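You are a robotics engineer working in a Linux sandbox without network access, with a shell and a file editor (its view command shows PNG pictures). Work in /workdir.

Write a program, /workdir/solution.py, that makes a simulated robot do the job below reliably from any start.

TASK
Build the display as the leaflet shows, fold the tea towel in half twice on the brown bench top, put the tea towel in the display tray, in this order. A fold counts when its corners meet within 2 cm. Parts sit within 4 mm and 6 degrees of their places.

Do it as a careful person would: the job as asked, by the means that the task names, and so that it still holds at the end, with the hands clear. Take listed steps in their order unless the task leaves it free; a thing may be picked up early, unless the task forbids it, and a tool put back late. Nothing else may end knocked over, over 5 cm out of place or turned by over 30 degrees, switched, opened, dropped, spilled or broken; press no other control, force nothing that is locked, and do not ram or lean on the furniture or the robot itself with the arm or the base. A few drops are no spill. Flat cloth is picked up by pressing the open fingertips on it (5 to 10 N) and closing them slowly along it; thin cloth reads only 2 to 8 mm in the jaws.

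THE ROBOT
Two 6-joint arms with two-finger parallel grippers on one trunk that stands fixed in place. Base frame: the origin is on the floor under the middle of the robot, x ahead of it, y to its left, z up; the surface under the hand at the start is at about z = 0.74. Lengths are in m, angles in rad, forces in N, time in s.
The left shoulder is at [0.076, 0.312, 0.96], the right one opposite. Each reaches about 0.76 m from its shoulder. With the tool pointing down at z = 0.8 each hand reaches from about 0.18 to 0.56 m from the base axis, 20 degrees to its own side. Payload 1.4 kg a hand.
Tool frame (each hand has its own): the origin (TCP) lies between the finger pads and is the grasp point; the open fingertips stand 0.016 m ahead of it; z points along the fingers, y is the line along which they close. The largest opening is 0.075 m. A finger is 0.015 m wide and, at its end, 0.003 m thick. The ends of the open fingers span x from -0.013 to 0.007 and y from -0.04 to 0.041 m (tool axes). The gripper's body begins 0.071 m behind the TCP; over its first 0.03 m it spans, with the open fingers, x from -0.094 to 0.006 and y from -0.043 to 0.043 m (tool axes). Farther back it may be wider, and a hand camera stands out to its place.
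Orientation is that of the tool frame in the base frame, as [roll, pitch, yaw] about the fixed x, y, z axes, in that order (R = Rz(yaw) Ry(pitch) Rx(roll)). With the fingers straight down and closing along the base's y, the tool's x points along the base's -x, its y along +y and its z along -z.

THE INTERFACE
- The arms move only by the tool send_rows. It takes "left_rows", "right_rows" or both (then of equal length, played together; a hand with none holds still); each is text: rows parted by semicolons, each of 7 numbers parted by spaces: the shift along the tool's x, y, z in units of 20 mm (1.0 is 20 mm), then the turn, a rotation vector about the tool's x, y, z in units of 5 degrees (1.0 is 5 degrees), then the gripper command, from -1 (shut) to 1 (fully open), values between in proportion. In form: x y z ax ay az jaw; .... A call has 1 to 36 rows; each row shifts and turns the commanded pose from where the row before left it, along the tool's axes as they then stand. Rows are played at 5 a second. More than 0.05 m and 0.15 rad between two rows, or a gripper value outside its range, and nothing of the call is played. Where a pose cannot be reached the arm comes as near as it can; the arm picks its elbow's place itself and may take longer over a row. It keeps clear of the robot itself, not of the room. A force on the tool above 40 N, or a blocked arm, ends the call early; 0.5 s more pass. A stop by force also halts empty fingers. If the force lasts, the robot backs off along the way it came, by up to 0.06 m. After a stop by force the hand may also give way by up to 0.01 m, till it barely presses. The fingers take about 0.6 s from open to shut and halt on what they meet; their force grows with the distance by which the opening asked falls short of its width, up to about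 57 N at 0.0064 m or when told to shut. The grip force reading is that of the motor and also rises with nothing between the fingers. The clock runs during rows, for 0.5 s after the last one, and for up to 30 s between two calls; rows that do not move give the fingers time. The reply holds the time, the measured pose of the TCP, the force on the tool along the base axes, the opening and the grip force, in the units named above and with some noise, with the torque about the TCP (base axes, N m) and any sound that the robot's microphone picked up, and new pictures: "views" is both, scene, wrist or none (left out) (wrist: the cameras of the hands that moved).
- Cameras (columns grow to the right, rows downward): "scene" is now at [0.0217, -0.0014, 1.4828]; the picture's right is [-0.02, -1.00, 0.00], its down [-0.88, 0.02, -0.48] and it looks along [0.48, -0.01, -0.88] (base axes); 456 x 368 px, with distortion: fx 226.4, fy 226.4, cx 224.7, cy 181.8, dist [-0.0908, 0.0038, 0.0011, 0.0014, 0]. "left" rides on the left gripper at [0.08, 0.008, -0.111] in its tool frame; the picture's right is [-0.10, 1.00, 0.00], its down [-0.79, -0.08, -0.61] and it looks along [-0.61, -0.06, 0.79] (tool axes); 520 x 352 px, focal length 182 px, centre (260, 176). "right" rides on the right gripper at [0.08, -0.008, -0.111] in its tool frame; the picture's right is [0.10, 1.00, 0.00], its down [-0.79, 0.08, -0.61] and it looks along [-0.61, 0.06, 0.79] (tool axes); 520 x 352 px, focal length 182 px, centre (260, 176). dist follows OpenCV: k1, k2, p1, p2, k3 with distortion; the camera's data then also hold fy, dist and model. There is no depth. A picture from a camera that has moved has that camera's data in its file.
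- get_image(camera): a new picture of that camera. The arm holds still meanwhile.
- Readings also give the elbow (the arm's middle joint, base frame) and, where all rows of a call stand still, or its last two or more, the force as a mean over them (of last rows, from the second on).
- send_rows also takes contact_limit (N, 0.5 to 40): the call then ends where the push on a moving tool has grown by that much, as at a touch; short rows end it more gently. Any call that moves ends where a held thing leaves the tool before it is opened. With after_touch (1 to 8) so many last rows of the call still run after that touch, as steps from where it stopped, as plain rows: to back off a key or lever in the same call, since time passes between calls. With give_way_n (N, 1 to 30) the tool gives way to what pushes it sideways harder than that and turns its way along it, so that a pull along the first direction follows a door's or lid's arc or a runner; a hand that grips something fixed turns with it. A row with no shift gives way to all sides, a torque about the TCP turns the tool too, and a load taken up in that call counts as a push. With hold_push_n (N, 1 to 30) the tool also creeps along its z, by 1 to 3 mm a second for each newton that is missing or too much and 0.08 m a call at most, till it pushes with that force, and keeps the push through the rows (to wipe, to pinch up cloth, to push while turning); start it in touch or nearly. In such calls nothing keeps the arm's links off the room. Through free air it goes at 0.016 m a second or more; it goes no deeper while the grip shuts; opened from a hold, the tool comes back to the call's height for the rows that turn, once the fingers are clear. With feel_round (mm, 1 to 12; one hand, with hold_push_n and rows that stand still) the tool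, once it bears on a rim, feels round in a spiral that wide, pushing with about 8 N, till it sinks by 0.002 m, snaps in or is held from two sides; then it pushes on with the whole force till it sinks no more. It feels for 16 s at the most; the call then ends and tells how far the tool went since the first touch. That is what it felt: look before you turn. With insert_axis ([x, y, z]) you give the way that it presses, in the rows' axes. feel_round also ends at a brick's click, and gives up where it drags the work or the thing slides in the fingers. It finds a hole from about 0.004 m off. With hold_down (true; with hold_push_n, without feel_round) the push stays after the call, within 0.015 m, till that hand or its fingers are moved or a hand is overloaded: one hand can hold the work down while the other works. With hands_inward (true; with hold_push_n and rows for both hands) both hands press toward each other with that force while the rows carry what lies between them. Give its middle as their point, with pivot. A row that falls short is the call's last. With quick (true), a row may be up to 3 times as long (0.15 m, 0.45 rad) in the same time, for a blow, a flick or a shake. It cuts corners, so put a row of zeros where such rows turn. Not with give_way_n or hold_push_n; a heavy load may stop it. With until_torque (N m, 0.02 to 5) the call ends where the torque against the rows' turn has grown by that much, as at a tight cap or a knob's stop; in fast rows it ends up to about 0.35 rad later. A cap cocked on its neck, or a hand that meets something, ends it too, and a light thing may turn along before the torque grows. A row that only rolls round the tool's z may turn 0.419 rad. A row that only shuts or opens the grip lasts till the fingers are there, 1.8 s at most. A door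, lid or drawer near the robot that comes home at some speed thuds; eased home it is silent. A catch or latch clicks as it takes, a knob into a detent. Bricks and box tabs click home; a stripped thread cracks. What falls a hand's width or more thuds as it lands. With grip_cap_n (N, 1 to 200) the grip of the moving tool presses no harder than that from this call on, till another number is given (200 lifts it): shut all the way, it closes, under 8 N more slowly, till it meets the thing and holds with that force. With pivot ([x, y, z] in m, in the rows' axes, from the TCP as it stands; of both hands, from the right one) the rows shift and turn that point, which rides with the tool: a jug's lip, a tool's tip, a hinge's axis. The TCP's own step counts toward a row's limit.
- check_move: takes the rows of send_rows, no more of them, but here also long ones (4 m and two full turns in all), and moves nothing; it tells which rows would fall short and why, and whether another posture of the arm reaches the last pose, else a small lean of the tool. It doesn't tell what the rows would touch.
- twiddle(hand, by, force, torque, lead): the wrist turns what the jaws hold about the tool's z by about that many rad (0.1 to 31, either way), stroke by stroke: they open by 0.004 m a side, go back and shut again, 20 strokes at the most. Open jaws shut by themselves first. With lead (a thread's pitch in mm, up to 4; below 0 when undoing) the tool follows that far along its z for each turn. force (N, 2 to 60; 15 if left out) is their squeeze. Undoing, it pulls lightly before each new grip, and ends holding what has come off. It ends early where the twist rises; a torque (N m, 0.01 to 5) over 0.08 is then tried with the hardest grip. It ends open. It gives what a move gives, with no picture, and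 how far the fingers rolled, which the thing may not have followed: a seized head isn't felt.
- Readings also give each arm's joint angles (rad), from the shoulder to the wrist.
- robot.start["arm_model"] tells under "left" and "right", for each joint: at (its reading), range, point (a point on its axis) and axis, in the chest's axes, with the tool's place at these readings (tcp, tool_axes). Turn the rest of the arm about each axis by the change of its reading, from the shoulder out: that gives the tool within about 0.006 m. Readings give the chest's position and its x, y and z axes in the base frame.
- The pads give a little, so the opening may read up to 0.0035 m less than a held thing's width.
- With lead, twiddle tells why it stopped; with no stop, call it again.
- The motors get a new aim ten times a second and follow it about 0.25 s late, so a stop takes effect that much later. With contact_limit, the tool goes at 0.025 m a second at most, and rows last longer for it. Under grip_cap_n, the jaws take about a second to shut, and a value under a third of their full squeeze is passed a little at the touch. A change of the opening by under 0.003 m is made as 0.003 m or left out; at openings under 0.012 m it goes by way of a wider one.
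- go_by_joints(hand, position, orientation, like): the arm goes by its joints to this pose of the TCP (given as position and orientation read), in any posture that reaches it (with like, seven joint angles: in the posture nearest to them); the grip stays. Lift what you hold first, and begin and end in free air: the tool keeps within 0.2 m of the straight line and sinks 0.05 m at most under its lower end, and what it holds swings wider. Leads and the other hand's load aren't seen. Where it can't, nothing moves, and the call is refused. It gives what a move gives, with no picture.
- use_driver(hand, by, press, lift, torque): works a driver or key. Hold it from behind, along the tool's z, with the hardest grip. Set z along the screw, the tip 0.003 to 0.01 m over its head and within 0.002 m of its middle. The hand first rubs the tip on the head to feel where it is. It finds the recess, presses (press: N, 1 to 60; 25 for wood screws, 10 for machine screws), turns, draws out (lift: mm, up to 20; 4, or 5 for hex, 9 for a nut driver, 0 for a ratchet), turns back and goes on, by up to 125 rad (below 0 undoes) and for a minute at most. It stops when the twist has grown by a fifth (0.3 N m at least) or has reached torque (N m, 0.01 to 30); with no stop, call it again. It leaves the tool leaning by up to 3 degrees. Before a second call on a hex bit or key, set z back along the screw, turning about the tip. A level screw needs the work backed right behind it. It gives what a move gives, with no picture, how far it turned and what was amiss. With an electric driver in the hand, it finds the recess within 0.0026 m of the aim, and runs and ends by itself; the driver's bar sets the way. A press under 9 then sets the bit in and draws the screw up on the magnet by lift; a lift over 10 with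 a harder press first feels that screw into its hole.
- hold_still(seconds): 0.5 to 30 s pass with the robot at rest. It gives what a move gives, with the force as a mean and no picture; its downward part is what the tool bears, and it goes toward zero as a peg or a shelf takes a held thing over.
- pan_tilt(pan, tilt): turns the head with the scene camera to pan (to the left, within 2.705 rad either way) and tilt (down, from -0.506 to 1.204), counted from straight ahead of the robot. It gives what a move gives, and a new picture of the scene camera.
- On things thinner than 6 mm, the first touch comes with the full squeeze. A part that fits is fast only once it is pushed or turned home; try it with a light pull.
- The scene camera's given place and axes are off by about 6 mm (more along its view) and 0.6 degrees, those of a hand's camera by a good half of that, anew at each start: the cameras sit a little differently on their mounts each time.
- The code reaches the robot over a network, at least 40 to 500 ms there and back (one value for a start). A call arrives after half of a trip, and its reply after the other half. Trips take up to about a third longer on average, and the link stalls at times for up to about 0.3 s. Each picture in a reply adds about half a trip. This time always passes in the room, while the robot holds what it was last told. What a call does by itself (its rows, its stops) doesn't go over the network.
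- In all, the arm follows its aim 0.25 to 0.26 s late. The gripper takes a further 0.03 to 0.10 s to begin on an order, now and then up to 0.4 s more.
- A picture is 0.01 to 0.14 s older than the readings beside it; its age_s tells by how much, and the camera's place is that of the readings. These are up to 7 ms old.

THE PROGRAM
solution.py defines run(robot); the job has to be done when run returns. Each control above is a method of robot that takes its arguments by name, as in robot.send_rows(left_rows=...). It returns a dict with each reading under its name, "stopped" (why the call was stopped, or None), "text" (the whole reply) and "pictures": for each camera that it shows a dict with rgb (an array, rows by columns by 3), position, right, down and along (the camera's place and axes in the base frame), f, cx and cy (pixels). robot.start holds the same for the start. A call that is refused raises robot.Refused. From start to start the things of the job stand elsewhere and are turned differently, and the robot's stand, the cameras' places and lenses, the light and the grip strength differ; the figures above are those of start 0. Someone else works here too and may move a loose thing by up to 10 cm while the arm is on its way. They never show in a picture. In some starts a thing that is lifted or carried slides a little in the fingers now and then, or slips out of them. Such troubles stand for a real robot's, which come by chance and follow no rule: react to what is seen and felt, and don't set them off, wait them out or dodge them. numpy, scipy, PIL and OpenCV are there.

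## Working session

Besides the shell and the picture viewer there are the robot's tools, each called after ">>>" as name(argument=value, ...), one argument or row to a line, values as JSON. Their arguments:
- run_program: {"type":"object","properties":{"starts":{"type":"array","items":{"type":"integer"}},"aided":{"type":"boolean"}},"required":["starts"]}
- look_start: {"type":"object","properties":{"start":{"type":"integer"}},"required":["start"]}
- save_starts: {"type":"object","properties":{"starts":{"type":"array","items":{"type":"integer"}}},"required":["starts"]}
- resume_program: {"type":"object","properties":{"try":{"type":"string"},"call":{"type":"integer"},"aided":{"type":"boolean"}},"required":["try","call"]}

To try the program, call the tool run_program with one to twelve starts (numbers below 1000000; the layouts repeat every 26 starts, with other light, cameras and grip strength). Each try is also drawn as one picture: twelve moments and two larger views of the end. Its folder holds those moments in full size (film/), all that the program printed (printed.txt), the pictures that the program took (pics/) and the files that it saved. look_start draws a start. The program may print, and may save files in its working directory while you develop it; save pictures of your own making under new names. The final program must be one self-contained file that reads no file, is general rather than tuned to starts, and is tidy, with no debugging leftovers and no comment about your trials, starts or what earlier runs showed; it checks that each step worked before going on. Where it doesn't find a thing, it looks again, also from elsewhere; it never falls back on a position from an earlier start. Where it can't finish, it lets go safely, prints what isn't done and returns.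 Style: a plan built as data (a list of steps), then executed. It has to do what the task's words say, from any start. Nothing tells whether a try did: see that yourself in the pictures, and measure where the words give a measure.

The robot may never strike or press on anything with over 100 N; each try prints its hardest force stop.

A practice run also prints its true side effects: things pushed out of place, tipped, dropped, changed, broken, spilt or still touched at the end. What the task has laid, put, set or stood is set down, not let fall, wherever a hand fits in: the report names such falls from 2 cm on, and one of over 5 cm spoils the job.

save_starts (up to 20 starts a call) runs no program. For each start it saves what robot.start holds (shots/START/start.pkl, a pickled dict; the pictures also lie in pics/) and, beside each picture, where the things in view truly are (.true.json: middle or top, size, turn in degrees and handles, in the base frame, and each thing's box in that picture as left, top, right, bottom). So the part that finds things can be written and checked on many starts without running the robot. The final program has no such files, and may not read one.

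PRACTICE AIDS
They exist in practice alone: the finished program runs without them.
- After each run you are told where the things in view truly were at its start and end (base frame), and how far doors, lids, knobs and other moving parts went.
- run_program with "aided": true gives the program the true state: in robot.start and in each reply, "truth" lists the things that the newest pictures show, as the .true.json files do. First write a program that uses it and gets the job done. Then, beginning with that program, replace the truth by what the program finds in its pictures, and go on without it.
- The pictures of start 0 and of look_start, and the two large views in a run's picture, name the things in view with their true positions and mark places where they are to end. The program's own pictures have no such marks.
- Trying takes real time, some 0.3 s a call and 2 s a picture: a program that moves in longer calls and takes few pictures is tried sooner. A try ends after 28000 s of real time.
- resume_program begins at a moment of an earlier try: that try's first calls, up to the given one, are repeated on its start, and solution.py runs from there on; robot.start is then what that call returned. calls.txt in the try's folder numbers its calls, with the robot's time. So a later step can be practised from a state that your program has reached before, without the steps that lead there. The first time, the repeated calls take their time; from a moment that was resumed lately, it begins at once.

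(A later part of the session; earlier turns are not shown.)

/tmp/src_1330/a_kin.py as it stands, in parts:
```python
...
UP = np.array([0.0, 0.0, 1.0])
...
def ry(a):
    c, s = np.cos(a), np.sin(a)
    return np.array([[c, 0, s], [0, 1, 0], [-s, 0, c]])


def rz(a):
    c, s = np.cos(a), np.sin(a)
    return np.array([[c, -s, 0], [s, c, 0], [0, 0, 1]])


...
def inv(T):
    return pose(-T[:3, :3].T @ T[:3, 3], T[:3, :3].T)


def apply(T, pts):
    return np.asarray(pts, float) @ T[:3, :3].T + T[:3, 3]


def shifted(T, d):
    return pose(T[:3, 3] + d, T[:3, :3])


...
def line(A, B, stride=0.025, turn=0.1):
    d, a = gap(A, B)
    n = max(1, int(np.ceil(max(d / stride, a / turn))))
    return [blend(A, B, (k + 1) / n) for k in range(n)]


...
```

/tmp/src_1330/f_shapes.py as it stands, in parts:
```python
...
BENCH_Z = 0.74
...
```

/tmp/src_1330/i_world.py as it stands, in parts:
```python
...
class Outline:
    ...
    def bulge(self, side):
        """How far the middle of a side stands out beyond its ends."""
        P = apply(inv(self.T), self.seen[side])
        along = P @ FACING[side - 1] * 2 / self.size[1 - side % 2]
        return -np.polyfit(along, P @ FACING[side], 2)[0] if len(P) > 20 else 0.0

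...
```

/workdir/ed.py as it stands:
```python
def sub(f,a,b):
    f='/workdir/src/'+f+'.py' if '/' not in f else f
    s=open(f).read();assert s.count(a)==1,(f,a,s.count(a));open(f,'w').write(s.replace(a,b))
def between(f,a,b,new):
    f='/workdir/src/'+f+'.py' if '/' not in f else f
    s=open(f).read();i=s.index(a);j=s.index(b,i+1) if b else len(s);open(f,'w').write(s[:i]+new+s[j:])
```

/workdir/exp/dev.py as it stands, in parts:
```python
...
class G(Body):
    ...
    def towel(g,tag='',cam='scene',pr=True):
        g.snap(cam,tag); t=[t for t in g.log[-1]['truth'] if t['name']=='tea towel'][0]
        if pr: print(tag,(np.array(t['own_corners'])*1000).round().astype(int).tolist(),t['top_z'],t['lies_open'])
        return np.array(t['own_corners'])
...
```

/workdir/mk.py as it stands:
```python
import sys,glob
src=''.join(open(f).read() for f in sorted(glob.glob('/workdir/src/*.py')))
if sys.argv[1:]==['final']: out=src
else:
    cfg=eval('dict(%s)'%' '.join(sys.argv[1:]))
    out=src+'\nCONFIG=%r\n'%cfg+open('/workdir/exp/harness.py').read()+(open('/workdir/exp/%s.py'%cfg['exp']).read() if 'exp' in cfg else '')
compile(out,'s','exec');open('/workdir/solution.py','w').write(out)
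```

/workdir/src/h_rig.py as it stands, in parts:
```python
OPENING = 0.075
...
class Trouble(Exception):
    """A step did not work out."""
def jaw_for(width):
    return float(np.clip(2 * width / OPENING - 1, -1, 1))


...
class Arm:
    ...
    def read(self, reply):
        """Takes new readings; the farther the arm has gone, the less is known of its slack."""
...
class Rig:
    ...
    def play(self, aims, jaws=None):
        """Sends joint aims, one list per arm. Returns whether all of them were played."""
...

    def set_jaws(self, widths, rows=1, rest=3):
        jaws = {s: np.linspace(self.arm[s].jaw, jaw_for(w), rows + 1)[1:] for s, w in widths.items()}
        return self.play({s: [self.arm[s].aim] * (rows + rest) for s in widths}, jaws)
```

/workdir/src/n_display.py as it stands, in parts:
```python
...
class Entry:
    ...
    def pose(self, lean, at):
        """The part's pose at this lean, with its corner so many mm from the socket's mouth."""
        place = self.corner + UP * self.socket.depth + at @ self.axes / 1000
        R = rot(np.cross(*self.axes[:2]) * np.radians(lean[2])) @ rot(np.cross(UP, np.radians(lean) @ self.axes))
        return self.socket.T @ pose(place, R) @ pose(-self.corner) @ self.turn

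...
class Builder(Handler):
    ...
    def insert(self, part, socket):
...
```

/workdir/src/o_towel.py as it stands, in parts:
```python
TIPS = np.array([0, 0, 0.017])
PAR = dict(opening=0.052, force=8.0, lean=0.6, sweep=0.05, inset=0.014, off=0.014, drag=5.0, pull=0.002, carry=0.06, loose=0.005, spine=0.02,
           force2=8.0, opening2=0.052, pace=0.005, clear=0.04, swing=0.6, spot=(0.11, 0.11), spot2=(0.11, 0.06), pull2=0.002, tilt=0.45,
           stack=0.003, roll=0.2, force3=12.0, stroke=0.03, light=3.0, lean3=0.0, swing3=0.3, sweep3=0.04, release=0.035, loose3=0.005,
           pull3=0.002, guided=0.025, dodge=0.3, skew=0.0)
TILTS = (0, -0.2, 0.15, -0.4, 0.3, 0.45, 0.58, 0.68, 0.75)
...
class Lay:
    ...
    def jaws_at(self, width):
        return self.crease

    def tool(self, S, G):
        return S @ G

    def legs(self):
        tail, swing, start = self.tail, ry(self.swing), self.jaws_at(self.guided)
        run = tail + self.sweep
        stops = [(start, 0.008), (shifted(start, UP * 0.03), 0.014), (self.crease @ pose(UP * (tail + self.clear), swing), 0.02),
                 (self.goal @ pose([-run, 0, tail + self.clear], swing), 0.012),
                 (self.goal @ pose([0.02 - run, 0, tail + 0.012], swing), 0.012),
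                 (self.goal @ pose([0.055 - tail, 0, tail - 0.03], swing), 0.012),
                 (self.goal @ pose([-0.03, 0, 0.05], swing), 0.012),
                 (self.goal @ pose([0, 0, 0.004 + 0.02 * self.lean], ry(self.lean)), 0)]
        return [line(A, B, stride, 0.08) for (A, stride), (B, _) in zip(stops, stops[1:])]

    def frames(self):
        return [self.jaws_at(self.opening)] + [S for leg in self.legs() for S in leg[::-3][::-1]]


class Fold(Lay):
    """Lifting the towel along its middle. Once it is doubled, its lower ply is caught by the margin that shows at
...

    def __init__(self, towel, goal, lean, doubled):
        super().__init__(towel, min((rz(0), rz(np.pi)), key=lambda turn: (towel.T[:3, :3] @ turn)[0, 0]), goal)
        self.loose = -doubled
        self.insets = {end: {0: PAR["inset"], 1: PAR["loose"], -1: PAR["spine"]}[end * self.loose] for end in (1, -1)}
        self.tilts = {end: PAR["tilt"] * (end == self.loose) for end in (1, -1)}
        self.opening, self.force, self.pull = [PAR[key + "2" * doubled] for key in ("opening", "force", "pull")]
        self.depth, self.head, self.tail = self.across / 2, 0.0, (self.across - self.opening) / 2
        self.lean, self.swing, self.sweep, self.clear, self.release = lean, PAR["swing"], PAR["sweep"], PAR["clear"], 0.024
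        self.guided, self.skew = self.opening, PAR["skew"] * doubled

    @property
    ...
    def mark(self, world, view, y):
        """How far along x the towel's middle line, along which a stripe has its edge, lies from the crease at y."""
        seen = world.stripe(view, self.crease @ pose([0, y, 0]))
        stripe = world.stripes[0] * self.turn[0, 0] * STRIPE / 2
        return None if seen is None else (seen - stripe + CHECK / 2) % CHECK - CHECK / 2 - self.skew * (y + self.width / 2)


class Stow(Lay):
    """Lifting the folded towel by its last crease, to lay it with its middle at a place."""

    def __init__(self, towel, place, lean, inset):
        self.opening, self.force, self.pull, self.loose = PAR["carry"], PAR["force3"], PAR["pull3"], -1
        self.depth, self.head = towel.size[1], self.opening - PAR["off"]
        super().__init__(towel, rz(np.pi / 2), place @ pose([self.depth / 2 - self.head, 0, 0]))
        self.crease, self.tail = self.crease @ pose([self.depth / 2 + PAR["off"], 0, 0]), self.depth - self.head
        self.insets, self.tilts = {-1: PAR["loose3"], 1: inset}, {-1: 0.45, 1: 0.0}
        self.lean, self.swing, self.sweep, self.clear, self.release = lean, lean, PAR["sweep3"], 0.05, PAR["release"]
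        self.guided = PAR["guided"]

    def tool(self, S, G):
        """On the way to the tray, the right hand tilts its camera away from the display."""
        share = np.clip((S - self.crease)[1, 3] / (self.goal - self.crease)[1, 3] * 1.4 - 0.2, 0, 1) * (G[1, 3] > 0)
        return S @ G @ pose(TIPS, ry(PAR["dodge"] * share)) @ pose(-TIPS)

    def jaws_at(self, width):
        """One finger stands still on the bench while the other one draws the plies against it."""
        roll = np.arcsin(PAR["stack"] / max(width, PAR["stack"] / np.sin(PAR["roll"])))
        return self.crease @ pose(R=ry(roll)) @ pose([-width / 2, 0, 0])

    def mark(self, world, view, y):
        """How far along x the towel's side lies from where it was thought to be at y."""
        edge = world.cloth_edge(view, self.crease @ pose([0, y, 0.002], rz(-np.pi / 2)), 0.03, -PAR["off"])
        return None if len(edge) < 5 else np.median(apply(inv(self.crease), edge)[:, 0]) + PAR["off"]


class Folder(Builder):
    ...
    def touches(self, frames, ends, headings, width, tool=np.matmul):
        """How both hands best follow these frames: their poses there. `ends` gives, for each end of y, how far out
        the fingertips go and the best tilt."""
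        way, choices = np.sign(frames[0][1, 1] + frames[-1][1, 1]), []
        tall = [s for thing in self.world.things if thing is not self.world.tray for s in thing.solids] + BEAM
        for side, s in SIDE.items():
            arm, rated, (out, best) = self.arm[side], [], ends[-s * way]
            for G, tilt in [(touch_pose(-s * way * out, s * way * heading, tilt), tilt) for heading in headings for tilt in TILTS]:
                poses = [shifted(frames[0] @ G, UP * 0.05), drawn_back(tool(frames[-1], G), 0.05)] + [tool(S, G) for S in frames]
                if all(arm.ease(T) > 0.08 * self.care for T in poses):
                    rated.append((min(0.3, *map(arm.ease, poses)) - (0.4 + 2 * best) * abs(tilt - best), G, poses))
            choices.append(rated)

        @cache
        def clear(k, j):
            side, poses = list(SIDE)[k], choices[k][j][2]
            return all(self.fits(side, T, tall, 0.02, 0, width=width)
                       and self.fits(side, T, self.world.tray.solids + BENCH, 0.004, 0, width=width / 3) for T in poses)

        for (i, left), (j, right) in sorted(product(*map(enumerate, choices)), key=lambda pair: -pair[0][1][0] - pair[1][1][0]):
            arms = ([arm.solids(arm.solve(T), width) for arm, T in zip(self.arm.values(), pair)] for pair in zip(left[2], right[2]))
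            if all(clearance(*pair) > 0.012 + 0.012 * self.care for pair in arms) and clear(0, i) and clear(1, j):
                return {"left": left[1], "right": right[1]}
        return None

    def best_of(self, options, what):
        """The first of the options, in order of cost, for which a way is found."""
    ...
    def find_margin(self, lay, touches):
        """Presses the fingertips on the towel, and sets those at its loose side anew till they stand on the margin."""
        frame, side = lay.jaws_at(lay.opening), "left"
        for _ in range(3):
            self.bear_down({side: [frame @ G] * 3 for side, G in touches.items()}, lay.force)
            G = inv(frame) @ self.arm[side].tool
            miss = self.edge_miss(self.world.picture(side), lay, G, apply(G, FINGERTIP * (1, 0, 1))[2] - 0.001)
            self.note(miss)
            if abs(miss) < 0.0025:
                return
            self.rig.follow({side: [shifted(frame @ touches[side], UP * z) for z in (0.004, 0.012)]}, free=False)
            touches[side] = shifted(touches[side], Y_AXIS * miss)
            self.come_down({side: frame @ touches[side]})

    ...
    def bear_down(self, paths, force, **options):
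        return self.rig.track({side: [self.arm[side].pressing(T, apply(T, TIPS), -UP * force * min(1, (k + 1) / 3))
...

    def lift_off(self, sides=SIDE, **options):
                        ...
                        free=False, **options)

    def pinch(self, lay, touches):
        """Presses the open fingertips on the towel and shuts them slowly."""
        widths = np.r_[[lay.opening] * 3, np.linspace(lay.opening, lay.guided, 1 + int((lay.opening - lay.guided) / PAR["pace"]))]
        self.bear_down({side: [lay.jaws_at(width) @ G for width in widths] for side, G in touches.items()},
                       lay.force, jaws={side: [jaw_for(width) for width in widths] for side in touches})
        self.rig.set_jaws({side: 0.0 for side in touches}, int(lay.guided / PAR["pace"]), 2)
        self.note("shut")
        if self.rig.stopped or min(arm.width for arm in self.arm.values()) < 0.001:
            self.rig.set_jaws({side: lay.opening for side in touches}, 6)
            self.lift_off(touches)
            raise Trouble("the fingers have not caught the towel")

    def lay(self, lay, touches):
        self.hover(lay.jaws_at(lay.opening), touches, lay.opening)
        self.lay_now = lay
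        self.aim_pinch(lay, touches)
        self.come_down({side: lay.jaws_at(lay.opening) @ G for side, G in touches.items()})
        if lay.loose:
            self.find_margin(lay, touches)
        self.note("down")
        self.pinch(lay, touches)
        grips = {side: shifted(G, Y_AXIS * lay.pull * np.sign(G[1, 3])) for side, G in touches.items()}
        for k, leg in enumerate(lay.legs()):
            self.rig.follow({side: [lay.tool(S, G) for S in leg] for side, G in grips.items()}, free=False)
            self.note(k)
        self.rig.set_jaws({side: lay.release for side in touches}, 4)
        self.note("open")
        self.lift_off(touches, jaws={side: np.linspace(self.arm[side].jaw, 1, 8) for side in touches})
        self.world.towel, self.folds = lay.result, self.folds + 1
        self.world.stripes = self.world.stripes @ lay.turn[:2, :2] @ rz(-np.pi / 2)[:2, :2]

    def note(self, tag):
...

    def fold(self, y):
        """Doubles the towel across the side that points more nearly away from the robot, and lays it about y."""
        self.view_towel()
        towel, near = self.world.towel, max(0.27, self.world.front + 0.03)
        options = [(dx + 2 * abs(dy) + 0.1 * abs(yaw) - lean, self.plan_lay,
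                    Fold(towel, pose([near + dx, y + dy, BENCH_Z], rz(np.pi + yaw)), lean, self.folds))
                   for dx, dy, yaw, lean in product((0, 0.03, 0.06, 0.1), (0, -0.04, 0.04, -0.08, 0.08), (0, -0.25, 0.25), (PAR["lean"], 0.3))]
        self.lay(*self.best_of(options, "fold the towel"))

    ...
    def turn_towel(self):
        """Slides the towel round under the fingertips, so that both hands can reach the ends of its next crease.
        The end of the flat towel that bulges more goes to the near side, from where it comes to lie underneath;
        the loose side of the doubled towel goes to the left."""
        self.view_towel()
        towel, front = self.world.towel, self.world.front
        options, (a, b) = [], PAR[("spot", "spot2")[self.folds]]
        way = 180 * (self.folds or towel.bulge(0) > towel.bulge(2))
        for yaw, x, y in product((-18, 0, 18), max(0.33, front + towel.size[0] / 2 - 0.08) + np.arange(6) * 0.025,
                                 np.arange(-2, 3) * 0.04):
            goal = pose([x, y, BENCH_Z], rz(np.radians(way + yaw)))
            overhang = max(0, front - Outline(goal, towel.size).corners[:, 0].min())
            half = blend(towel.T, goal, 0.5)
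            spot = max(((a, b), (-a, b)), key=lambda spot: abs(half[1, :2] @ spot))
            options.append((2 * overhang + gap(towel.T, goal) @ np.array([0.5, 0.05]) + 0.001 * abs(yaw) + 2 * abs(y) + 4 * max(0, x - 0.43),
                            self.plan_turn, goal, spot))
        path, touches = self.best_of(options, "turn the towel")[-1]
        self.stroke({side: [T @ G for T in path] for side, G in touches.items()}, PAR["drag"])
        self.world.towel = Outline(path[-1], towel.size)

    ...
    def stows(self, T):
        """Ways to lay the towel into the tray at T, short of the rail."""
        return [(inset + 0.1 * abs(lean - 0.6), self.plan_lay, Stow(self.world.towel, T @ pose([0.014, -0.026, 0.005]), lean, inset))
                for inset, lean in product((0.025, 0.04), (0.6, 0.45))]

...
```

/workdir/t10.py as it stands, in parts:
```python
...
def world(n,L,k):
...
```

View /workdir/v/a.png

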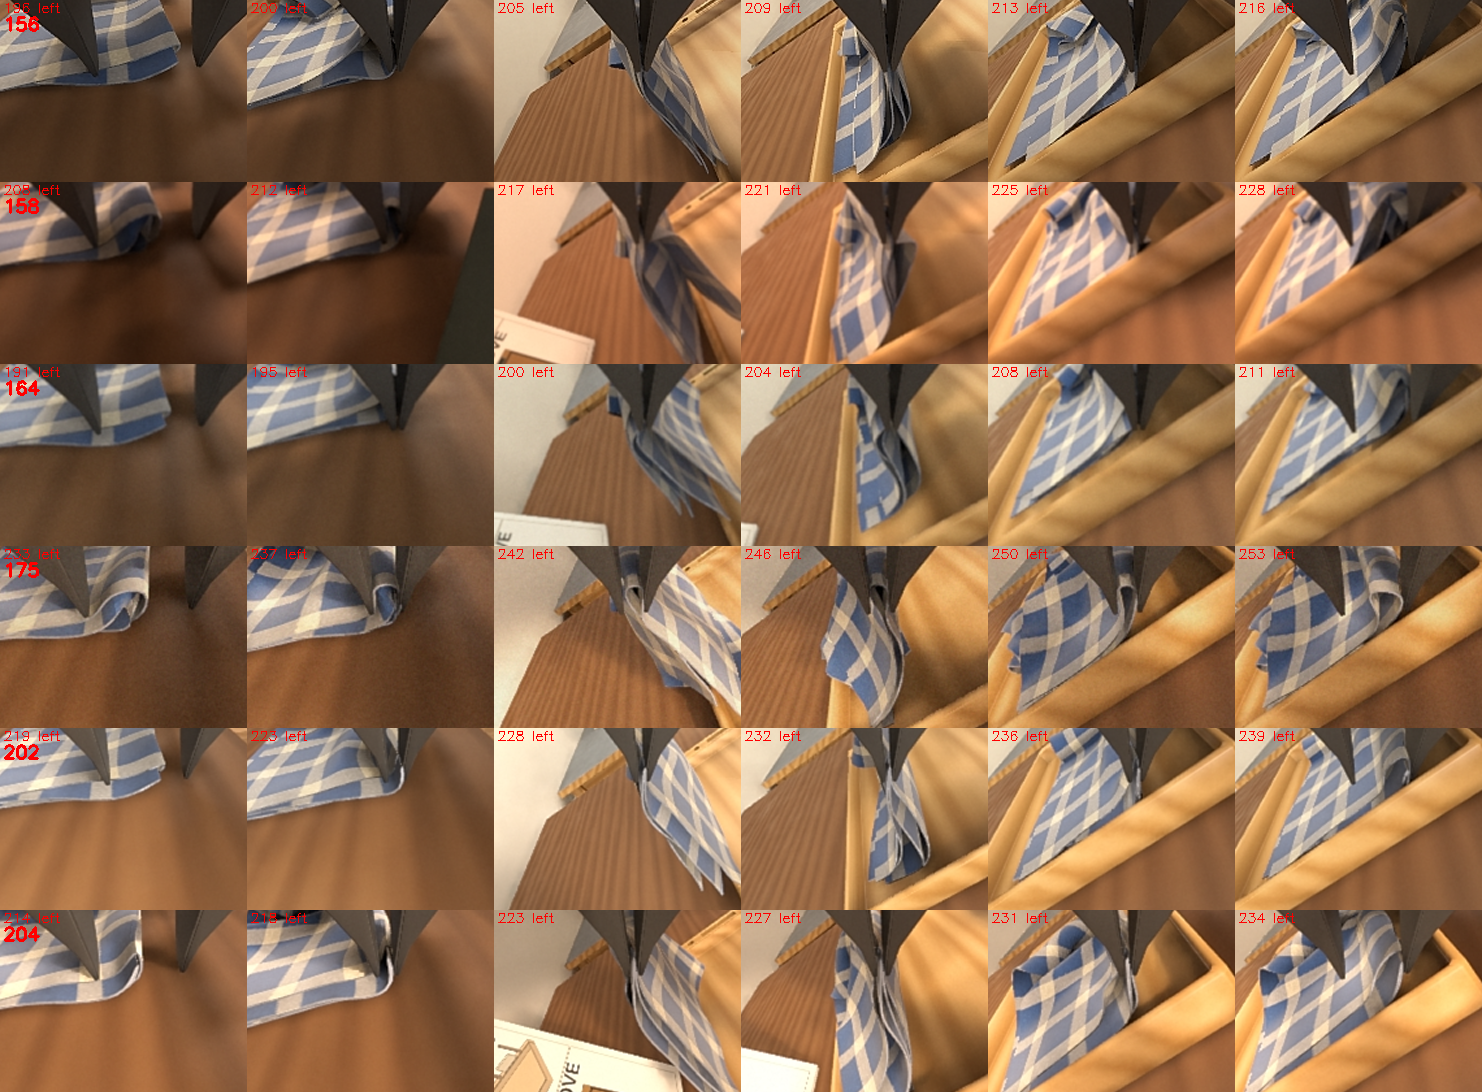

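```bash
cd /workdir && cp -r src /tmp/src_1430 && cat ed.py && cat > /tmp/e.py <<'E'
import sys;sys.path.insert(0,'/workdir')
from ed import *
f='src/o_towel.py'
between(f,'PAR = dict(','TILTS =','''PAR = dict(opening=0.052, force=8.0, lean=0.6, sweep=0.125, inset=0.014, off=0.014, drag=5.0, pull=0.002, carry=0.05, loose=0.005, spine=0.02,
           force2=8.0, opening2=0.052, pace=0.005, clear=0.04, swing=0.6, spot=(0.11, 0.11), spot2=(0.11, 0.06), pull2=0.002, tilt=0.45,
           stack=0.003, roll=0.2, force3=12.0, stroke=0.03, light=3.0, release=0.035, inset3=0.03,
           pull3=0.002, guided=0.025, dodge=0.3, skew=0.0, hand=1)
''')
between(f,'    def legs(self):','    def frames(self):','''    def legs(self):
        swing, start = ry(self.swing), self.jaws_at(self.guided)
        stops = [(start, 0.008), (shifted(start, UP * 0.03), 0.014), (self.crease @ pose(UP * (self.tail + self.clear), swing), 0.02),
                 *((self.goal @ pose([x, 0, z], swing), 0.012) for x, z in self.landing),
                 (self.goal @ pose([0, 0, 0.004 + 0.02 * self.lean], ry(self.lean)), 0)]
        return [line(A, B, stride, 0.08) for (A, stride), (B, _) in zip(stops, stops[1:])]

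''')
sub(f,'def __init__(self, towel, goal, lean, doubled):','def __init__(self, towel, goal, lean, sweep, doubled):')
sub(f,'self.loose = -doubled','self.loose = PAR["hand"] * doubled')
sub(f,'''lean, PAR["swing"], PAR["sweep"], PAR["clear"], 0.024
        self.guided, self.skew = self.opening, PAR["skew"] * doubled
''','''lean, PAR["swing"], sweep, PAR["clear"], 0.024
        self.guided, self.skew = self.opening, PAR["skew"] * doubled
        self.landing = [(x - self.tail, z + self.tail) for x, z in ((-sweep, self.clear), (-sweep, 0.018), (0.025, -0.015))] + [(-0.03, 0.05)]
''')
sub(f,'self.skew * (y + self.width / 2)','self.skew * (self.width / 2 - self.loose * y)')
between(f,'class Stow(Lay):','    def tool(self, S, G):\n        """On','''class Stow(Lay):
    """Lifting the folded towel by its last crease, and drawing it in over the tray's far wall, which combs its plies."""

    def __init__(self, towel, tray, lean, inset):
        self.opening, self.force, self.pull, self.loose = PAR["carry"], PAR["force3"], PAR["pull3"], 0
        self.depth, self.head = towel.size[1], self.opening - PAR["off"]
        self.tail, x = self.depth - self.head, 0.014 + self.depth / 2 - self.head
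        super().__init__(towel, rz(np.pi / 2), tray @ pose([x, -0.026, 0.005]))
        self.crease = self.crease @ pose([self.depth / 2 - self.head, 0, 0])
        self.insets, self.tilts = {-1: PAR["inset3"], 1: inset}, {-1: 0.0, 1: 0.0}
        self.lean, self.swing, self.clear, self.release = lean, lean, 0.05, PAR["release"]
        self.guided, wall = PAR["guided"], -0.118 - x
        self.landing = [(wall - 0.055, self.tail + self.clear), (wall - 0.055, self.tail + 0.01), (wall, self.tail - 0.002), (-0.03, 0.045)]

''')
sub(f,'''"""One finger stands still on the bench while the other one draws the plies against it."""''','''"""One finger holds the plies down while the other one pushes the crease up against it."""''')
sub(f,'pose([-width / 2, 0, 0])','pose([width / 2, 0, 0])')
sub(f,'''0.03, -PAR["off"])
        return None if len(edge) < 5 else np.median(apply(inv(self.crease), edge)[:, 0]) + PAR["off"]''','''0.03, self.head)
        return None if len(edge) < 5 else np.median(apply(inv(self.crease), edge)[:, 0]) - self.head''')
sub(f,'frame, side = lay.jaws_at(lay.opening), "left"','frame, side = lay.jaws_at(lay.opening), "left" if lay.loose < 0 else "right"')
between(f,'    def pinch(self, lay, touches):','    def lay(self, lay, touches):','''    def pinch(self, lay, touches):
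        """Presses the open fingertips on the towel and shuts them slowly; where a call ends early, it presses anew."""
        width = lay.opening
        for _ in range(12):
            widths = [width] * 3 + [*np.arange(width - PAR["pace"], lay.guided - 0.001, -PAR["pace"])]
            rest = [*np.arange(widths[-1] - PAR["pace"], 0.012, -PAR["pace"]), 0.0]
            if self.bear_down({side: [lay.jaws_at(max(w, lay.guided)) @ G for w in widths] for side, G in touches.items()}, lay.force,
                              jaws={side: [jaw_for(w) for w in widths] for side in touches}) and self.rig.work_jaws(dict.fromkeys(touches, rest)):
                break
            width = min(arm.width for arm in self.arm.values())
            width *= width > 0.014
        self.note("shut")
        if self.rig.stopped or min(arm.width for arm in self.arm.values()) < 0.001:
            self.rig.set_jaws({side: lay.opening for side in touches}, 6)
            self.lift_off(touches)
            raise Trouble("the fingers have not caught the towel")

''')
between(f,'        options = [(dx + 2 * abs(dy)','        self.lay(*self.best_of(options, "fold','''        options = [(dx + 2 * abs(dy) + 0.1 * abs(yaw) - lean - 6 * sweep, self.plan_lay,
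                    Fold(towel, pose([near + dx, y + dy, BENCH_Z], rz(np.pi + yaw)), lean, sweep, self.folds))
                   for dx, dy, yaw, lean, sweep in product((0, 0.03, 0.06), (0, -0.04, 0.04, -0.08, 0.08), (0, -0.25, 0.25), (PAR["lean"], 0.3),
                                                           PAR["sweep"] - np.arange(3) * 0.03)]
''')
sub(f,'way = 180 * (self.folds or towel.bulge(0) > towel.bulge(2))','way = 180 * (PAR["hand"] < 0 if self.folds else towel.bulge(0) > towel.bulge(2))')
sub(f,'Stow(self.world.towel, T @ pose([0.014, -0.026, 0.005]), lean, inset))','Stow(self.world.towel, T, lean, inset))')
sub(f,'product((0.025, 0.04), (0.6, 0.45))','product((0.03, 0.045), (0.6, 0.45))')
f='src/h_rig.py'
between(f,'    def set_jaws(self','\0','''    def work_jaws(self, widths, rest=3):
        """Takes the jaws through lists of widths while the arms hold still."""
        return self.play({side: [self.arm[side].aim] * (len(steps) + rest) for side, steps in widths.items()},
                         {side: [jaw_for(width) for width in steps] for side, steps in widths.items()})

    def set_jaws(self, widths, rows=1, rest=3):
        return self.work_jaws({side: np.linspace((self.arm[side].jaw + 1) * OPENING / 2, width, rows + 1)[1:]
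                               for side, width in widths.items()}, rest)
''') if 0 else None
s=open(f).read();s=s[:s.index('    def set_jaws(self')]+'''    def work_jaws(self, widths, rest=3):
        """Takes the jaws through lists of widths while the arms hold still."""
        return self.play({side: [self.arm[side].aim] * (len(steps) + rest) for side, steps in widths.items()},
                         {side: [jaw_for(width) for width in steps] for side, steps in widths.items()})

    def set_jaws(self, widths, rows=1, rest=3):
        return self.work_jaws({side: np.linspace((self.arm[side].jaw + 1) * OPENING / 2, width, rows + 1)[1:]
                               for side, width in widths.items()}, rest)
''';open(f,'w').write(s)
E
python3 /tmp/e.py; sed -n '/def cloth_edge/,/def /p' src/i_world.py; cat dt.sh t30.py
```

```text
def sub(f,a,b):
    f='/workdir/src/'+f+'.py' if '/' not in f else f
    s=open(f).read();assert s.count(a)==1,(f,a,s.count(a));open(f,'w').write(s.replace(a,b))
def between(f,a,b,new):
    f='/workdir/src/'+f+'.py' if '/' not in f else f
    s=open(f).read();i=s.index(a);j=s.index(b,i+1) if b else len(s);open(f,'w').write(s[:i]+new+s[j:])
    def cloth_edge(self, view, T, half, out, reach=0.03):
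        """Points at which the cloth ends, sought across a line that runs to either side of a frame's y axis."""
        count = int(half / 0.0025)
        P = apply(T, lattice((-half, half), (out - reach, out + reach), (0, 0), (count, int(reach / 0.0005), 1)))
        P = P.reshape(-1, count, 3).swapaxes(0, 1)
        uv = view.project(P)
        shown = view.shows(uv)
        shown[shown] = ~hidden(view.T[:3, 3], P[shown], self.screens(view))
        cloth = np.clip((sample(view.tones(), uv)[..., 0] - 0.3) / 0.15, -1, 1) * shown
        ends = np.clip(np.cumsum(cloth, 1).argmax(1), 8, P.shape[1] - 10)
        return np.array([(row[k] + row[k + 1]) / 2 for row, tone, k in zip(P, cloth, ends)
                         if tone[k - 8:k].mean() > 0.6 and tone[k + 2:k + 9].mean() < -0.6]).reshape(-1, 3)

    def trace_towel(self, view):
(OMP_NUM_THREADS=1 python3 t30.py 0 1 2 3 4 5 6 7 8 9 10 11 12 > /tmp/a.txt & OMP_NUM_THREADS=1 python3 t30.py 13 14 15 16 17 18 19 20 21 22 23 24 25 > /tmp/b.txt; wait); cat /tmp/a.txt /tmp/b.txt
from dry import *
import dry as D,os
World.find_towel=lambda w,v:True
Outline.bulge=lambda s,k:-k;World.stripe=lambda *a:None;Job.edge_miss=lambda *a:0.0;Stow.mark=lambda *a:0.0
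desc=lambda p:' '.join('%s%.0f'%(h[0],np.degrees(np.arcsin(np.clip(G[2,0],-1,1)))*-1) for h,G in p.items())
def lay(job,L,p):
    job.folds=job.folds
    g=L.goal;D.F.notes.append('%s %.0f '%(g[:2,3].round(2),np.degrees(heading_of(-g[:3,0])))+desc(p)+' L%.1f'%L.lean+('' if job.care==1 else '!'))
    D.F.grip.update(left=0,right=0)
wrapm(Job,'lay',lambda j,*a:D.F.grip.update(left=.002,right=.002),lay)
b=Job.best_of
def best(job,o,what):
    r=b(job,o,what);D.F.last=r
    if 'beside' in what: D.F.notes.append('%s %.0f'%(r[0][:2,3].round(2),np.degrees(heading_of(-r[0][:3,0])))+('' if job.care==1 else '!'))
    if 'turn' in what:
        path,G=r[-1];oh=[100*(job.world.front-Outline(T,job.world.towel.size).corners[:,0].min()) for T in path]
        D.F.notes.append(' '.join('%s%.0f'%(h[0],np.degrees(np.arccos(-G[2,2]))) for h,G in G.items())+'%s %.0f oh%.0f/%.0f j%.0f'%(path[-1][:2,3].round(2),np.degrees(heading_of(path[-1][:3,0])),max(oh),oh[-1],1000*max(gap(a,b)[0] for a,b in zip(path,path[1:])))+('' if job.care==1 else '!'))
    return r
Job.best_of=best
def plan(job):
    job.world.stripes=np.ones(2);w=job.world;w.tray.put(None,job.building_place(),STANDING,STANDING)
    for name,f,*a in make_plan(job):
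        if name.startswith('fit'): a[0].put(a[1].host,a[1].T,SEATED,SEATED)
    return make_plan(job)[10:int(os.environ.get("LAST",99))+1]
D.make_plan=plan
if __name__=='__main__':
  for n in map(int,sys.argv[1:]): dry(n,0,0)
```

```bash
cd /workdir && sed -i "s/+' L%.1f'%L.lean+/+' L%.1f s%.0f'%(L.lean,1000*getattr(L,'sweep',0))+/" t30.py && python3 mk.py "exp='cloth1',verbose=0,acts=''" && time sh dt.sh 2>&1 | cut -c1-260
```

```text
0 | d | l0 r0[0.43 0.  ] 180 oh10/5 j4 | [0.34 0.  ] -0 l17 r17 L0.6 s95 | l17 r0[0.43 0.  ] 0 oh1/-2 j1 | [0.34 0.08] -0 l9 r26 L0.6 s125 | [ 0.42 -0.22] -0! d(0.4) | [ 0.36 -0.2 ] 0 l43 r9 L0.6 s0! 17s
1 | d | l43 r33[0.5 0. ] -180 oh12/8 j5 | [0.38 0.  ] -0 l26 r17 L0.6 s65 | l39 r17[0.5 0. ] 0 oh5/1 j0 | [0.38 0.08] -0 l9 r26 L0.6 s125 | [ 0.44 -0.22] -0! d(0.4) | [ 0.38 -0.2 ] 0 l43 r9 L0.6 s0! 7s
2 | d | l26 r17[0.43 0.  ] 180 oh10/5 j11 | [0.34 0.  ] -0 l17 r17 L0.6 s95 | l26 r0[0.43 0.  ] 0 oh1/-2 j7 | [0.34 0.04] -0 l9 r26 L0.6 s125 | [ 0.4  -0.26] -0! d(0.4) | [ 0.34 -0.24] 0 l43 r9 L0.6 s0! 10s
3 | d | l0 r11[0.33 0.01] 162 oh15/11 j11 | [0.27 0.08] -0 l0 r9 L0.3 s95! | l17 r0[0.38 0.  ] 0 oh-1/-5 j3 | [0.33 0.08] -0 l9 r26 L0.6 s95 | [ 0.42 -0.22] -0! d(0.4) | [ 0.36 -0.2 ] 0 l43 r9 L0.6 s0! 64s
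4 | d | l33 r17[0.44 0.  ] 180 oh10/6 j13 | [0.35 0.  ] -0 l17 r26 L0.6 s95 | l17 r0[0.41 0.  ] 0 oh2/1 j2 | [0.35 0.08] -0 l9 r26 L0.6 s125 | [ 0.42 -0.22] -0! d(0.4) | [ 0.36 -0.2 ] 0 l43 r9 L0.6 s0! 17s
5 | d | l26 r9[0.43 0.  ] 180 oh10/5 j14 | [0.34 0.  ] -0 l26 r9 L0.6 s95 | l26 r0[0.43 0.  ] 0 oh1/-2 j1 | [0.34 0.08] -14 l26 r9 L0.6 s125 | [ 0.4  -0.26] -0! d(0.4) | [ 0.34 -0.23] 0 l43 r9 L0.6 s0! 8s
6 | d | l26 r0[0.35 0.07] 162 oh15/13 j20 | [0.3 0. ] -0 l9 r0 L0.3 s65 | l17 r0[0.4 0. ] 0 oh-0/-4 j0 | [0.33 0.  ] -0 l9 r26 L0.6 s125 | [ 0.4  -0.33] 11! d(0.4) | [ 0.34 -0.31] 11 l43 r9 L0.6 s0! 74s
7 | d | l17 r0[ 0.42 -0.  ] 180 oh13/7 j8 | [0.28 0.  ] -0 l9 r9 L0.3 s125 | l17 r0[0.41 0.  ] 0 oh5/1 j0 | [0.34 0.08] -0 l9 r26 L0.6 s125 | [ 0.42 -0.22] -0! d(0.4) | [ 0.36 -0.2 ] 0 l43 r9 L0.6 s0! 20s
8 | d | l0 r0[ 0.39 -0.01] 180 oh14/7 j10 | [0.33 0.  ] -0 l9 r0 L0.6 s65 | l17 r0[0.43 0.  ] 0 oh-1/-4 j1 | [0.33 0.08] -0 l9 r26 L0.6 s125 | [ 0.42 -0.22] -0! d(0.4) | [ 0.36 -0.2 ] 0 l43 r9 L0.6 s0! 24s
9 | d | l0 r23[0.4 0. ] 180 oh6/-2 j3 | [0.33 0.  ] -0 l26 r17 L0.6 s125 | l26 r0[0.43 0.  ] 0 oh-9/-12 j1 | [0.33 0.08] -0 l9 r26 L0.6 s125 | [ 0.42 -0.22] -0! d(0.4) | [ 0.36 -0.2 ] 0 l43 r9 L0.6 s0! 8s
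10 | d | l0 r17[ 0.42 -0.01] -180 oh7/2 j6 | [ 0.33 -0.04] -0 l17 r0 L0.6 s95 | l26 r0[0.43 0.  ] 0 oh-3/-6 j2 | [0.33 0.08] -0 l9 r26 L0.6 s125 | [ 0.42 -0.22] -0! d(0.4) | [ 0.36 -0.2 ] 0 l43 r9 L0.6 s0! 23s
11 | d | l26 r11[0.44 0.  ] -180 oh5/1 j1 | [0.33 0.  ] -0 l17 r33 L0.6 s125 | l26 r0[0.43 0.  ] 0 oh-3/-6 j1 | [0.33 0.08] -0 l9 r26 L0.6 s125 | [ 0.42 -0.22] -0! d(0.4) | [ 0.36 -0.2 ] 0 l43 r9 L0.6 s0! 12s
12 | d | l0 r0[0.43 0.  ] 180 oh7/1 j13 | [ 0.33 -0.04] -0 l26 r17 L0.6 s125 | l17 r0[0.43 0.  ] 0 oh-4/-7 j2 | [0.33 0.04] -0 l9 r26 L0.6 s125 | [ 0.42 -0.26] -0! d(0.4) | [ 0.36 -0.24] 0 l43 r9 L0.6 s0! 11s
13 | d | l0 r0[0.43 0.  ] 180 oh7/1 j1 | [0.33 0.  ] -0 l17 r26 L0.6 s125 | l17 r0[0.43 0.  ] 0 oh-4/-7 j1 | [0.33 0.08] -0 l9 r26 L0.6 s125 | [ 0.42 -0.22] -0! d(0.4) | [ 0.36 -0.2 ] 0 l43 r9 L0.6 s0! 13s
14 | d | l26 r17[0.43 0.  ] 180 oh10/5 j11 | [0.34 0.  ] -0 l39 r26 L0.6 s125 | l26 r0[0.43 0.  ] 0 oh1/-2 j1 | [0.34 0.08] -0 l9 r26 L0.6 s125 | [ 0.42 -0.22] -0! d(0.4) | [ 0.36 -0.2 ] 0 l43 r9 L0.6 s0! 9s
15 | d | l0 r0[0.43 0.  ] 180 oh9/1 j8 | [0.33 0.  ] -0 l9 r17 L0.6 s95 | l26 r0[0.43 0.  ] 0 oh-4/-7 j1 | [0.33 0.08] -0 l9 r26 L0.6 s125 | [ 0.42 -0.22] -0! d(0.4) | [ 0.36 -0.2 ] 0 l43 r9 L0.6 s0! 16s
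16 | d | l0 r0[0.42 0.  ] 180 oh7/1 j2 | [0.33 0.  ] -0 l17 r26 L0.6 s125 | l17 r0[0.43 0.  ] 0 oh-5/-8 j1 | [0.33 0.08] -0 l9 r26 L0.6 s125 | [ 0.42 -0.22] -0! d(0.4) | [ 0.36 -0.2 ] 0 l43 r9 L0.6 s0! 10s
17 | d | l17 r9[0.43 0.  ] 180 oh10/5 j2 | [0.34 0.  ] -0 l17 r9 L0.6 s95 | l26 r0[0.43 0.  ] 0 oh1/-2 j1 | [0.34 0.08] -0 l9 r26 L0.6 s125 | [ 0.42 -0.22] -0! d(0.4) | [ 0.36 -0.2 ] 0 l43 r9 L0.6 s0! 9s
18 | d | l26 r17[ 0.43 -0.02] 180 oh10/6 j13 | [ 0.34 -0.04] -0 l26 r9 L0.6 s95 | l26 r0[0.43 0.  ] 0 oh2/-2 j8 | [0.34 0.04] -14 l26 r9 L0.6 s125 | [ 0.4  -0.32] 11! d(0.4) | [ 0.34 -0.31] 11 l43 r9 L0.6 s0! 12s
19 | d | l26 r17[0.45 0.  ] -180 oh11/8 j6 | [0.33 0.  ] -0 l17 r17 L0.6 s125 | l26 r0[0.45 0.  ] 0 oh5/1 j0 | [0.33 0.08] -0 l9 r26 L0.6 s125 | [ 0.43 -0.22] -0! d(0.4) | [ 0.37 -0.2 ] -0 l43 r9 L0.6 s0! 6s
20 | d | l17 r17[0.42 0.  ] 180 oh18/8 j13 | [0.33 0.  ] -0 l17 r9 L0.6 s95 | l26 r0[0.43 0.  ] 0 oh3/1 j1 | [0.33 0.08] -0 l9 r26 L0.6 s125 | [ 0.42 -0.22] -0! d(0.4) | [ 0.36 -0.2 ] 0 l43 r9 L0.6 s0! 7s
21 | d | l0 r11[0.4 0. ] 180 oh5/-1 j9 | [0.33 0.  ] -0 l0 r9 L0.6 s65 | l26 r0[0.43 0.  ] 0 oh-7/-10 j6 | [0.33 0.04] -0 l9 r26 L0.6 s125 | [ 0.4  -0.26] -0! d(0.4) | [ 0.34 -0.24] 0 l43 r9 L0.6 s0! 21s
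22 | d | l11 r0[0.36 0.  ] 180 oh17/8 j13 | [0.3  0.04] -0 l0 r9 L0.3 s65 | l17 r0[0.4 0. ] 0 oh-0/-4 j3 | [0.33 0.08] -0 l9 r26 L0.6 s95 | [ 0.42 -0.22] -0! d(0.4) | [ 0.36 -0.2 ] 0 l43 r9 L0.6 s0! 18s
23 | d | l26 r0[0.43 0.  ] 180 oh14/6 j9 | [ 0.28 -0.04] -0 l17 r0 L0.3 s125 | l17 r0[0.41 0.  ] 0 oh5/1 j2 | [0.34 0.08] -14 l26 r9 L0.6 s125 | [ 0.42 -0.26] -0! d(0.4) | [ 0.36 -0.23] 0 l43 r9 L0.6 s0! 11s
24 | d | l17 r9[0.42 0.  ] 180 oh8/3 j1 | [0.33 0.04] -0 l17 r17 L0.6 s125 | l17 r0[0.43 0.  ] 0 oh-2/-5 j2 | [0.33 0.08] -0 l9 r26 L0.6 s125 | [ 0.42 -0.22] -0! d(0.4) | [ 0.36 -0.2 ] 0 l43 r9 L0.6 s0! 8s
25 | d | l33 r17[0.46 0.  ] 180 oh12/8 j3 | [0.34 0.  ] -0 l17 r9 L0.6 s95 | l33 r0[0.46 0.  ] 0 oh5/1 j0 | [0.34 0.08] -0 l9 r26 L0.6 s125 | [ 0.44 -0.22] -0! d(0.4) | [ 0.38 -0.2 ] 0 l43 r9 L0.6 s0! 4s
real	4m56.728s
user	7m18.369s
sys	0m0.366s
```

```bash
cd /workdir && cat > /tmp/e.py <<'E'
import sys;sys.path.insert(0,'/workdir')
from ed import *
f='src/o_towel.py'
sub(f,'for heading in headings for tilt in TILTS]:','for heading in headings for tilt in TILTS\n                            if not best or abs(tilt - best) < 0.16]:')
E
python3 /tmp/e.py; python3 mk.py "exp='cloth1',verbose=0,acts='',par=[dict(watch=(1,2),carry=0.05),dict(skew=0.03,carry=0.06,watch=(1,2))]"; python3 t30.py 5 18 | cut -c1-250
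```

```text
5 | d | l26 r9[0.43 0.  ] 180 oh10/5 j14 | [0.34 0.  ] -0 l26 r9 L0.6 s95 | l26 r0[0.43 0.  ] 0 oh1/-2 j1 | [0.34 0.04] -0 l9 r26 L0.6 s125 | [ 0.4  -0.26] -0! d(0.4) | [ 0.34 -0.24] 0 l43 r9 L0.6 s0! 11s
18 | d | l26 r17[ 0.43 -0.02] 180 oh10/6 j13 | [ 0.34 -0.04] -0 l26 r9 L0.6 s95 | l26 r0[0.43 0.  ] 0 oh2/-2 j8 | [0.34 0.  ] -0 l9 r26 L0.6 s125 | [ 0.4  -0.33] 11! d(0.4) | [ 0.34 -0.31] 11 l43 r9 L0.6 s0! 11s
```

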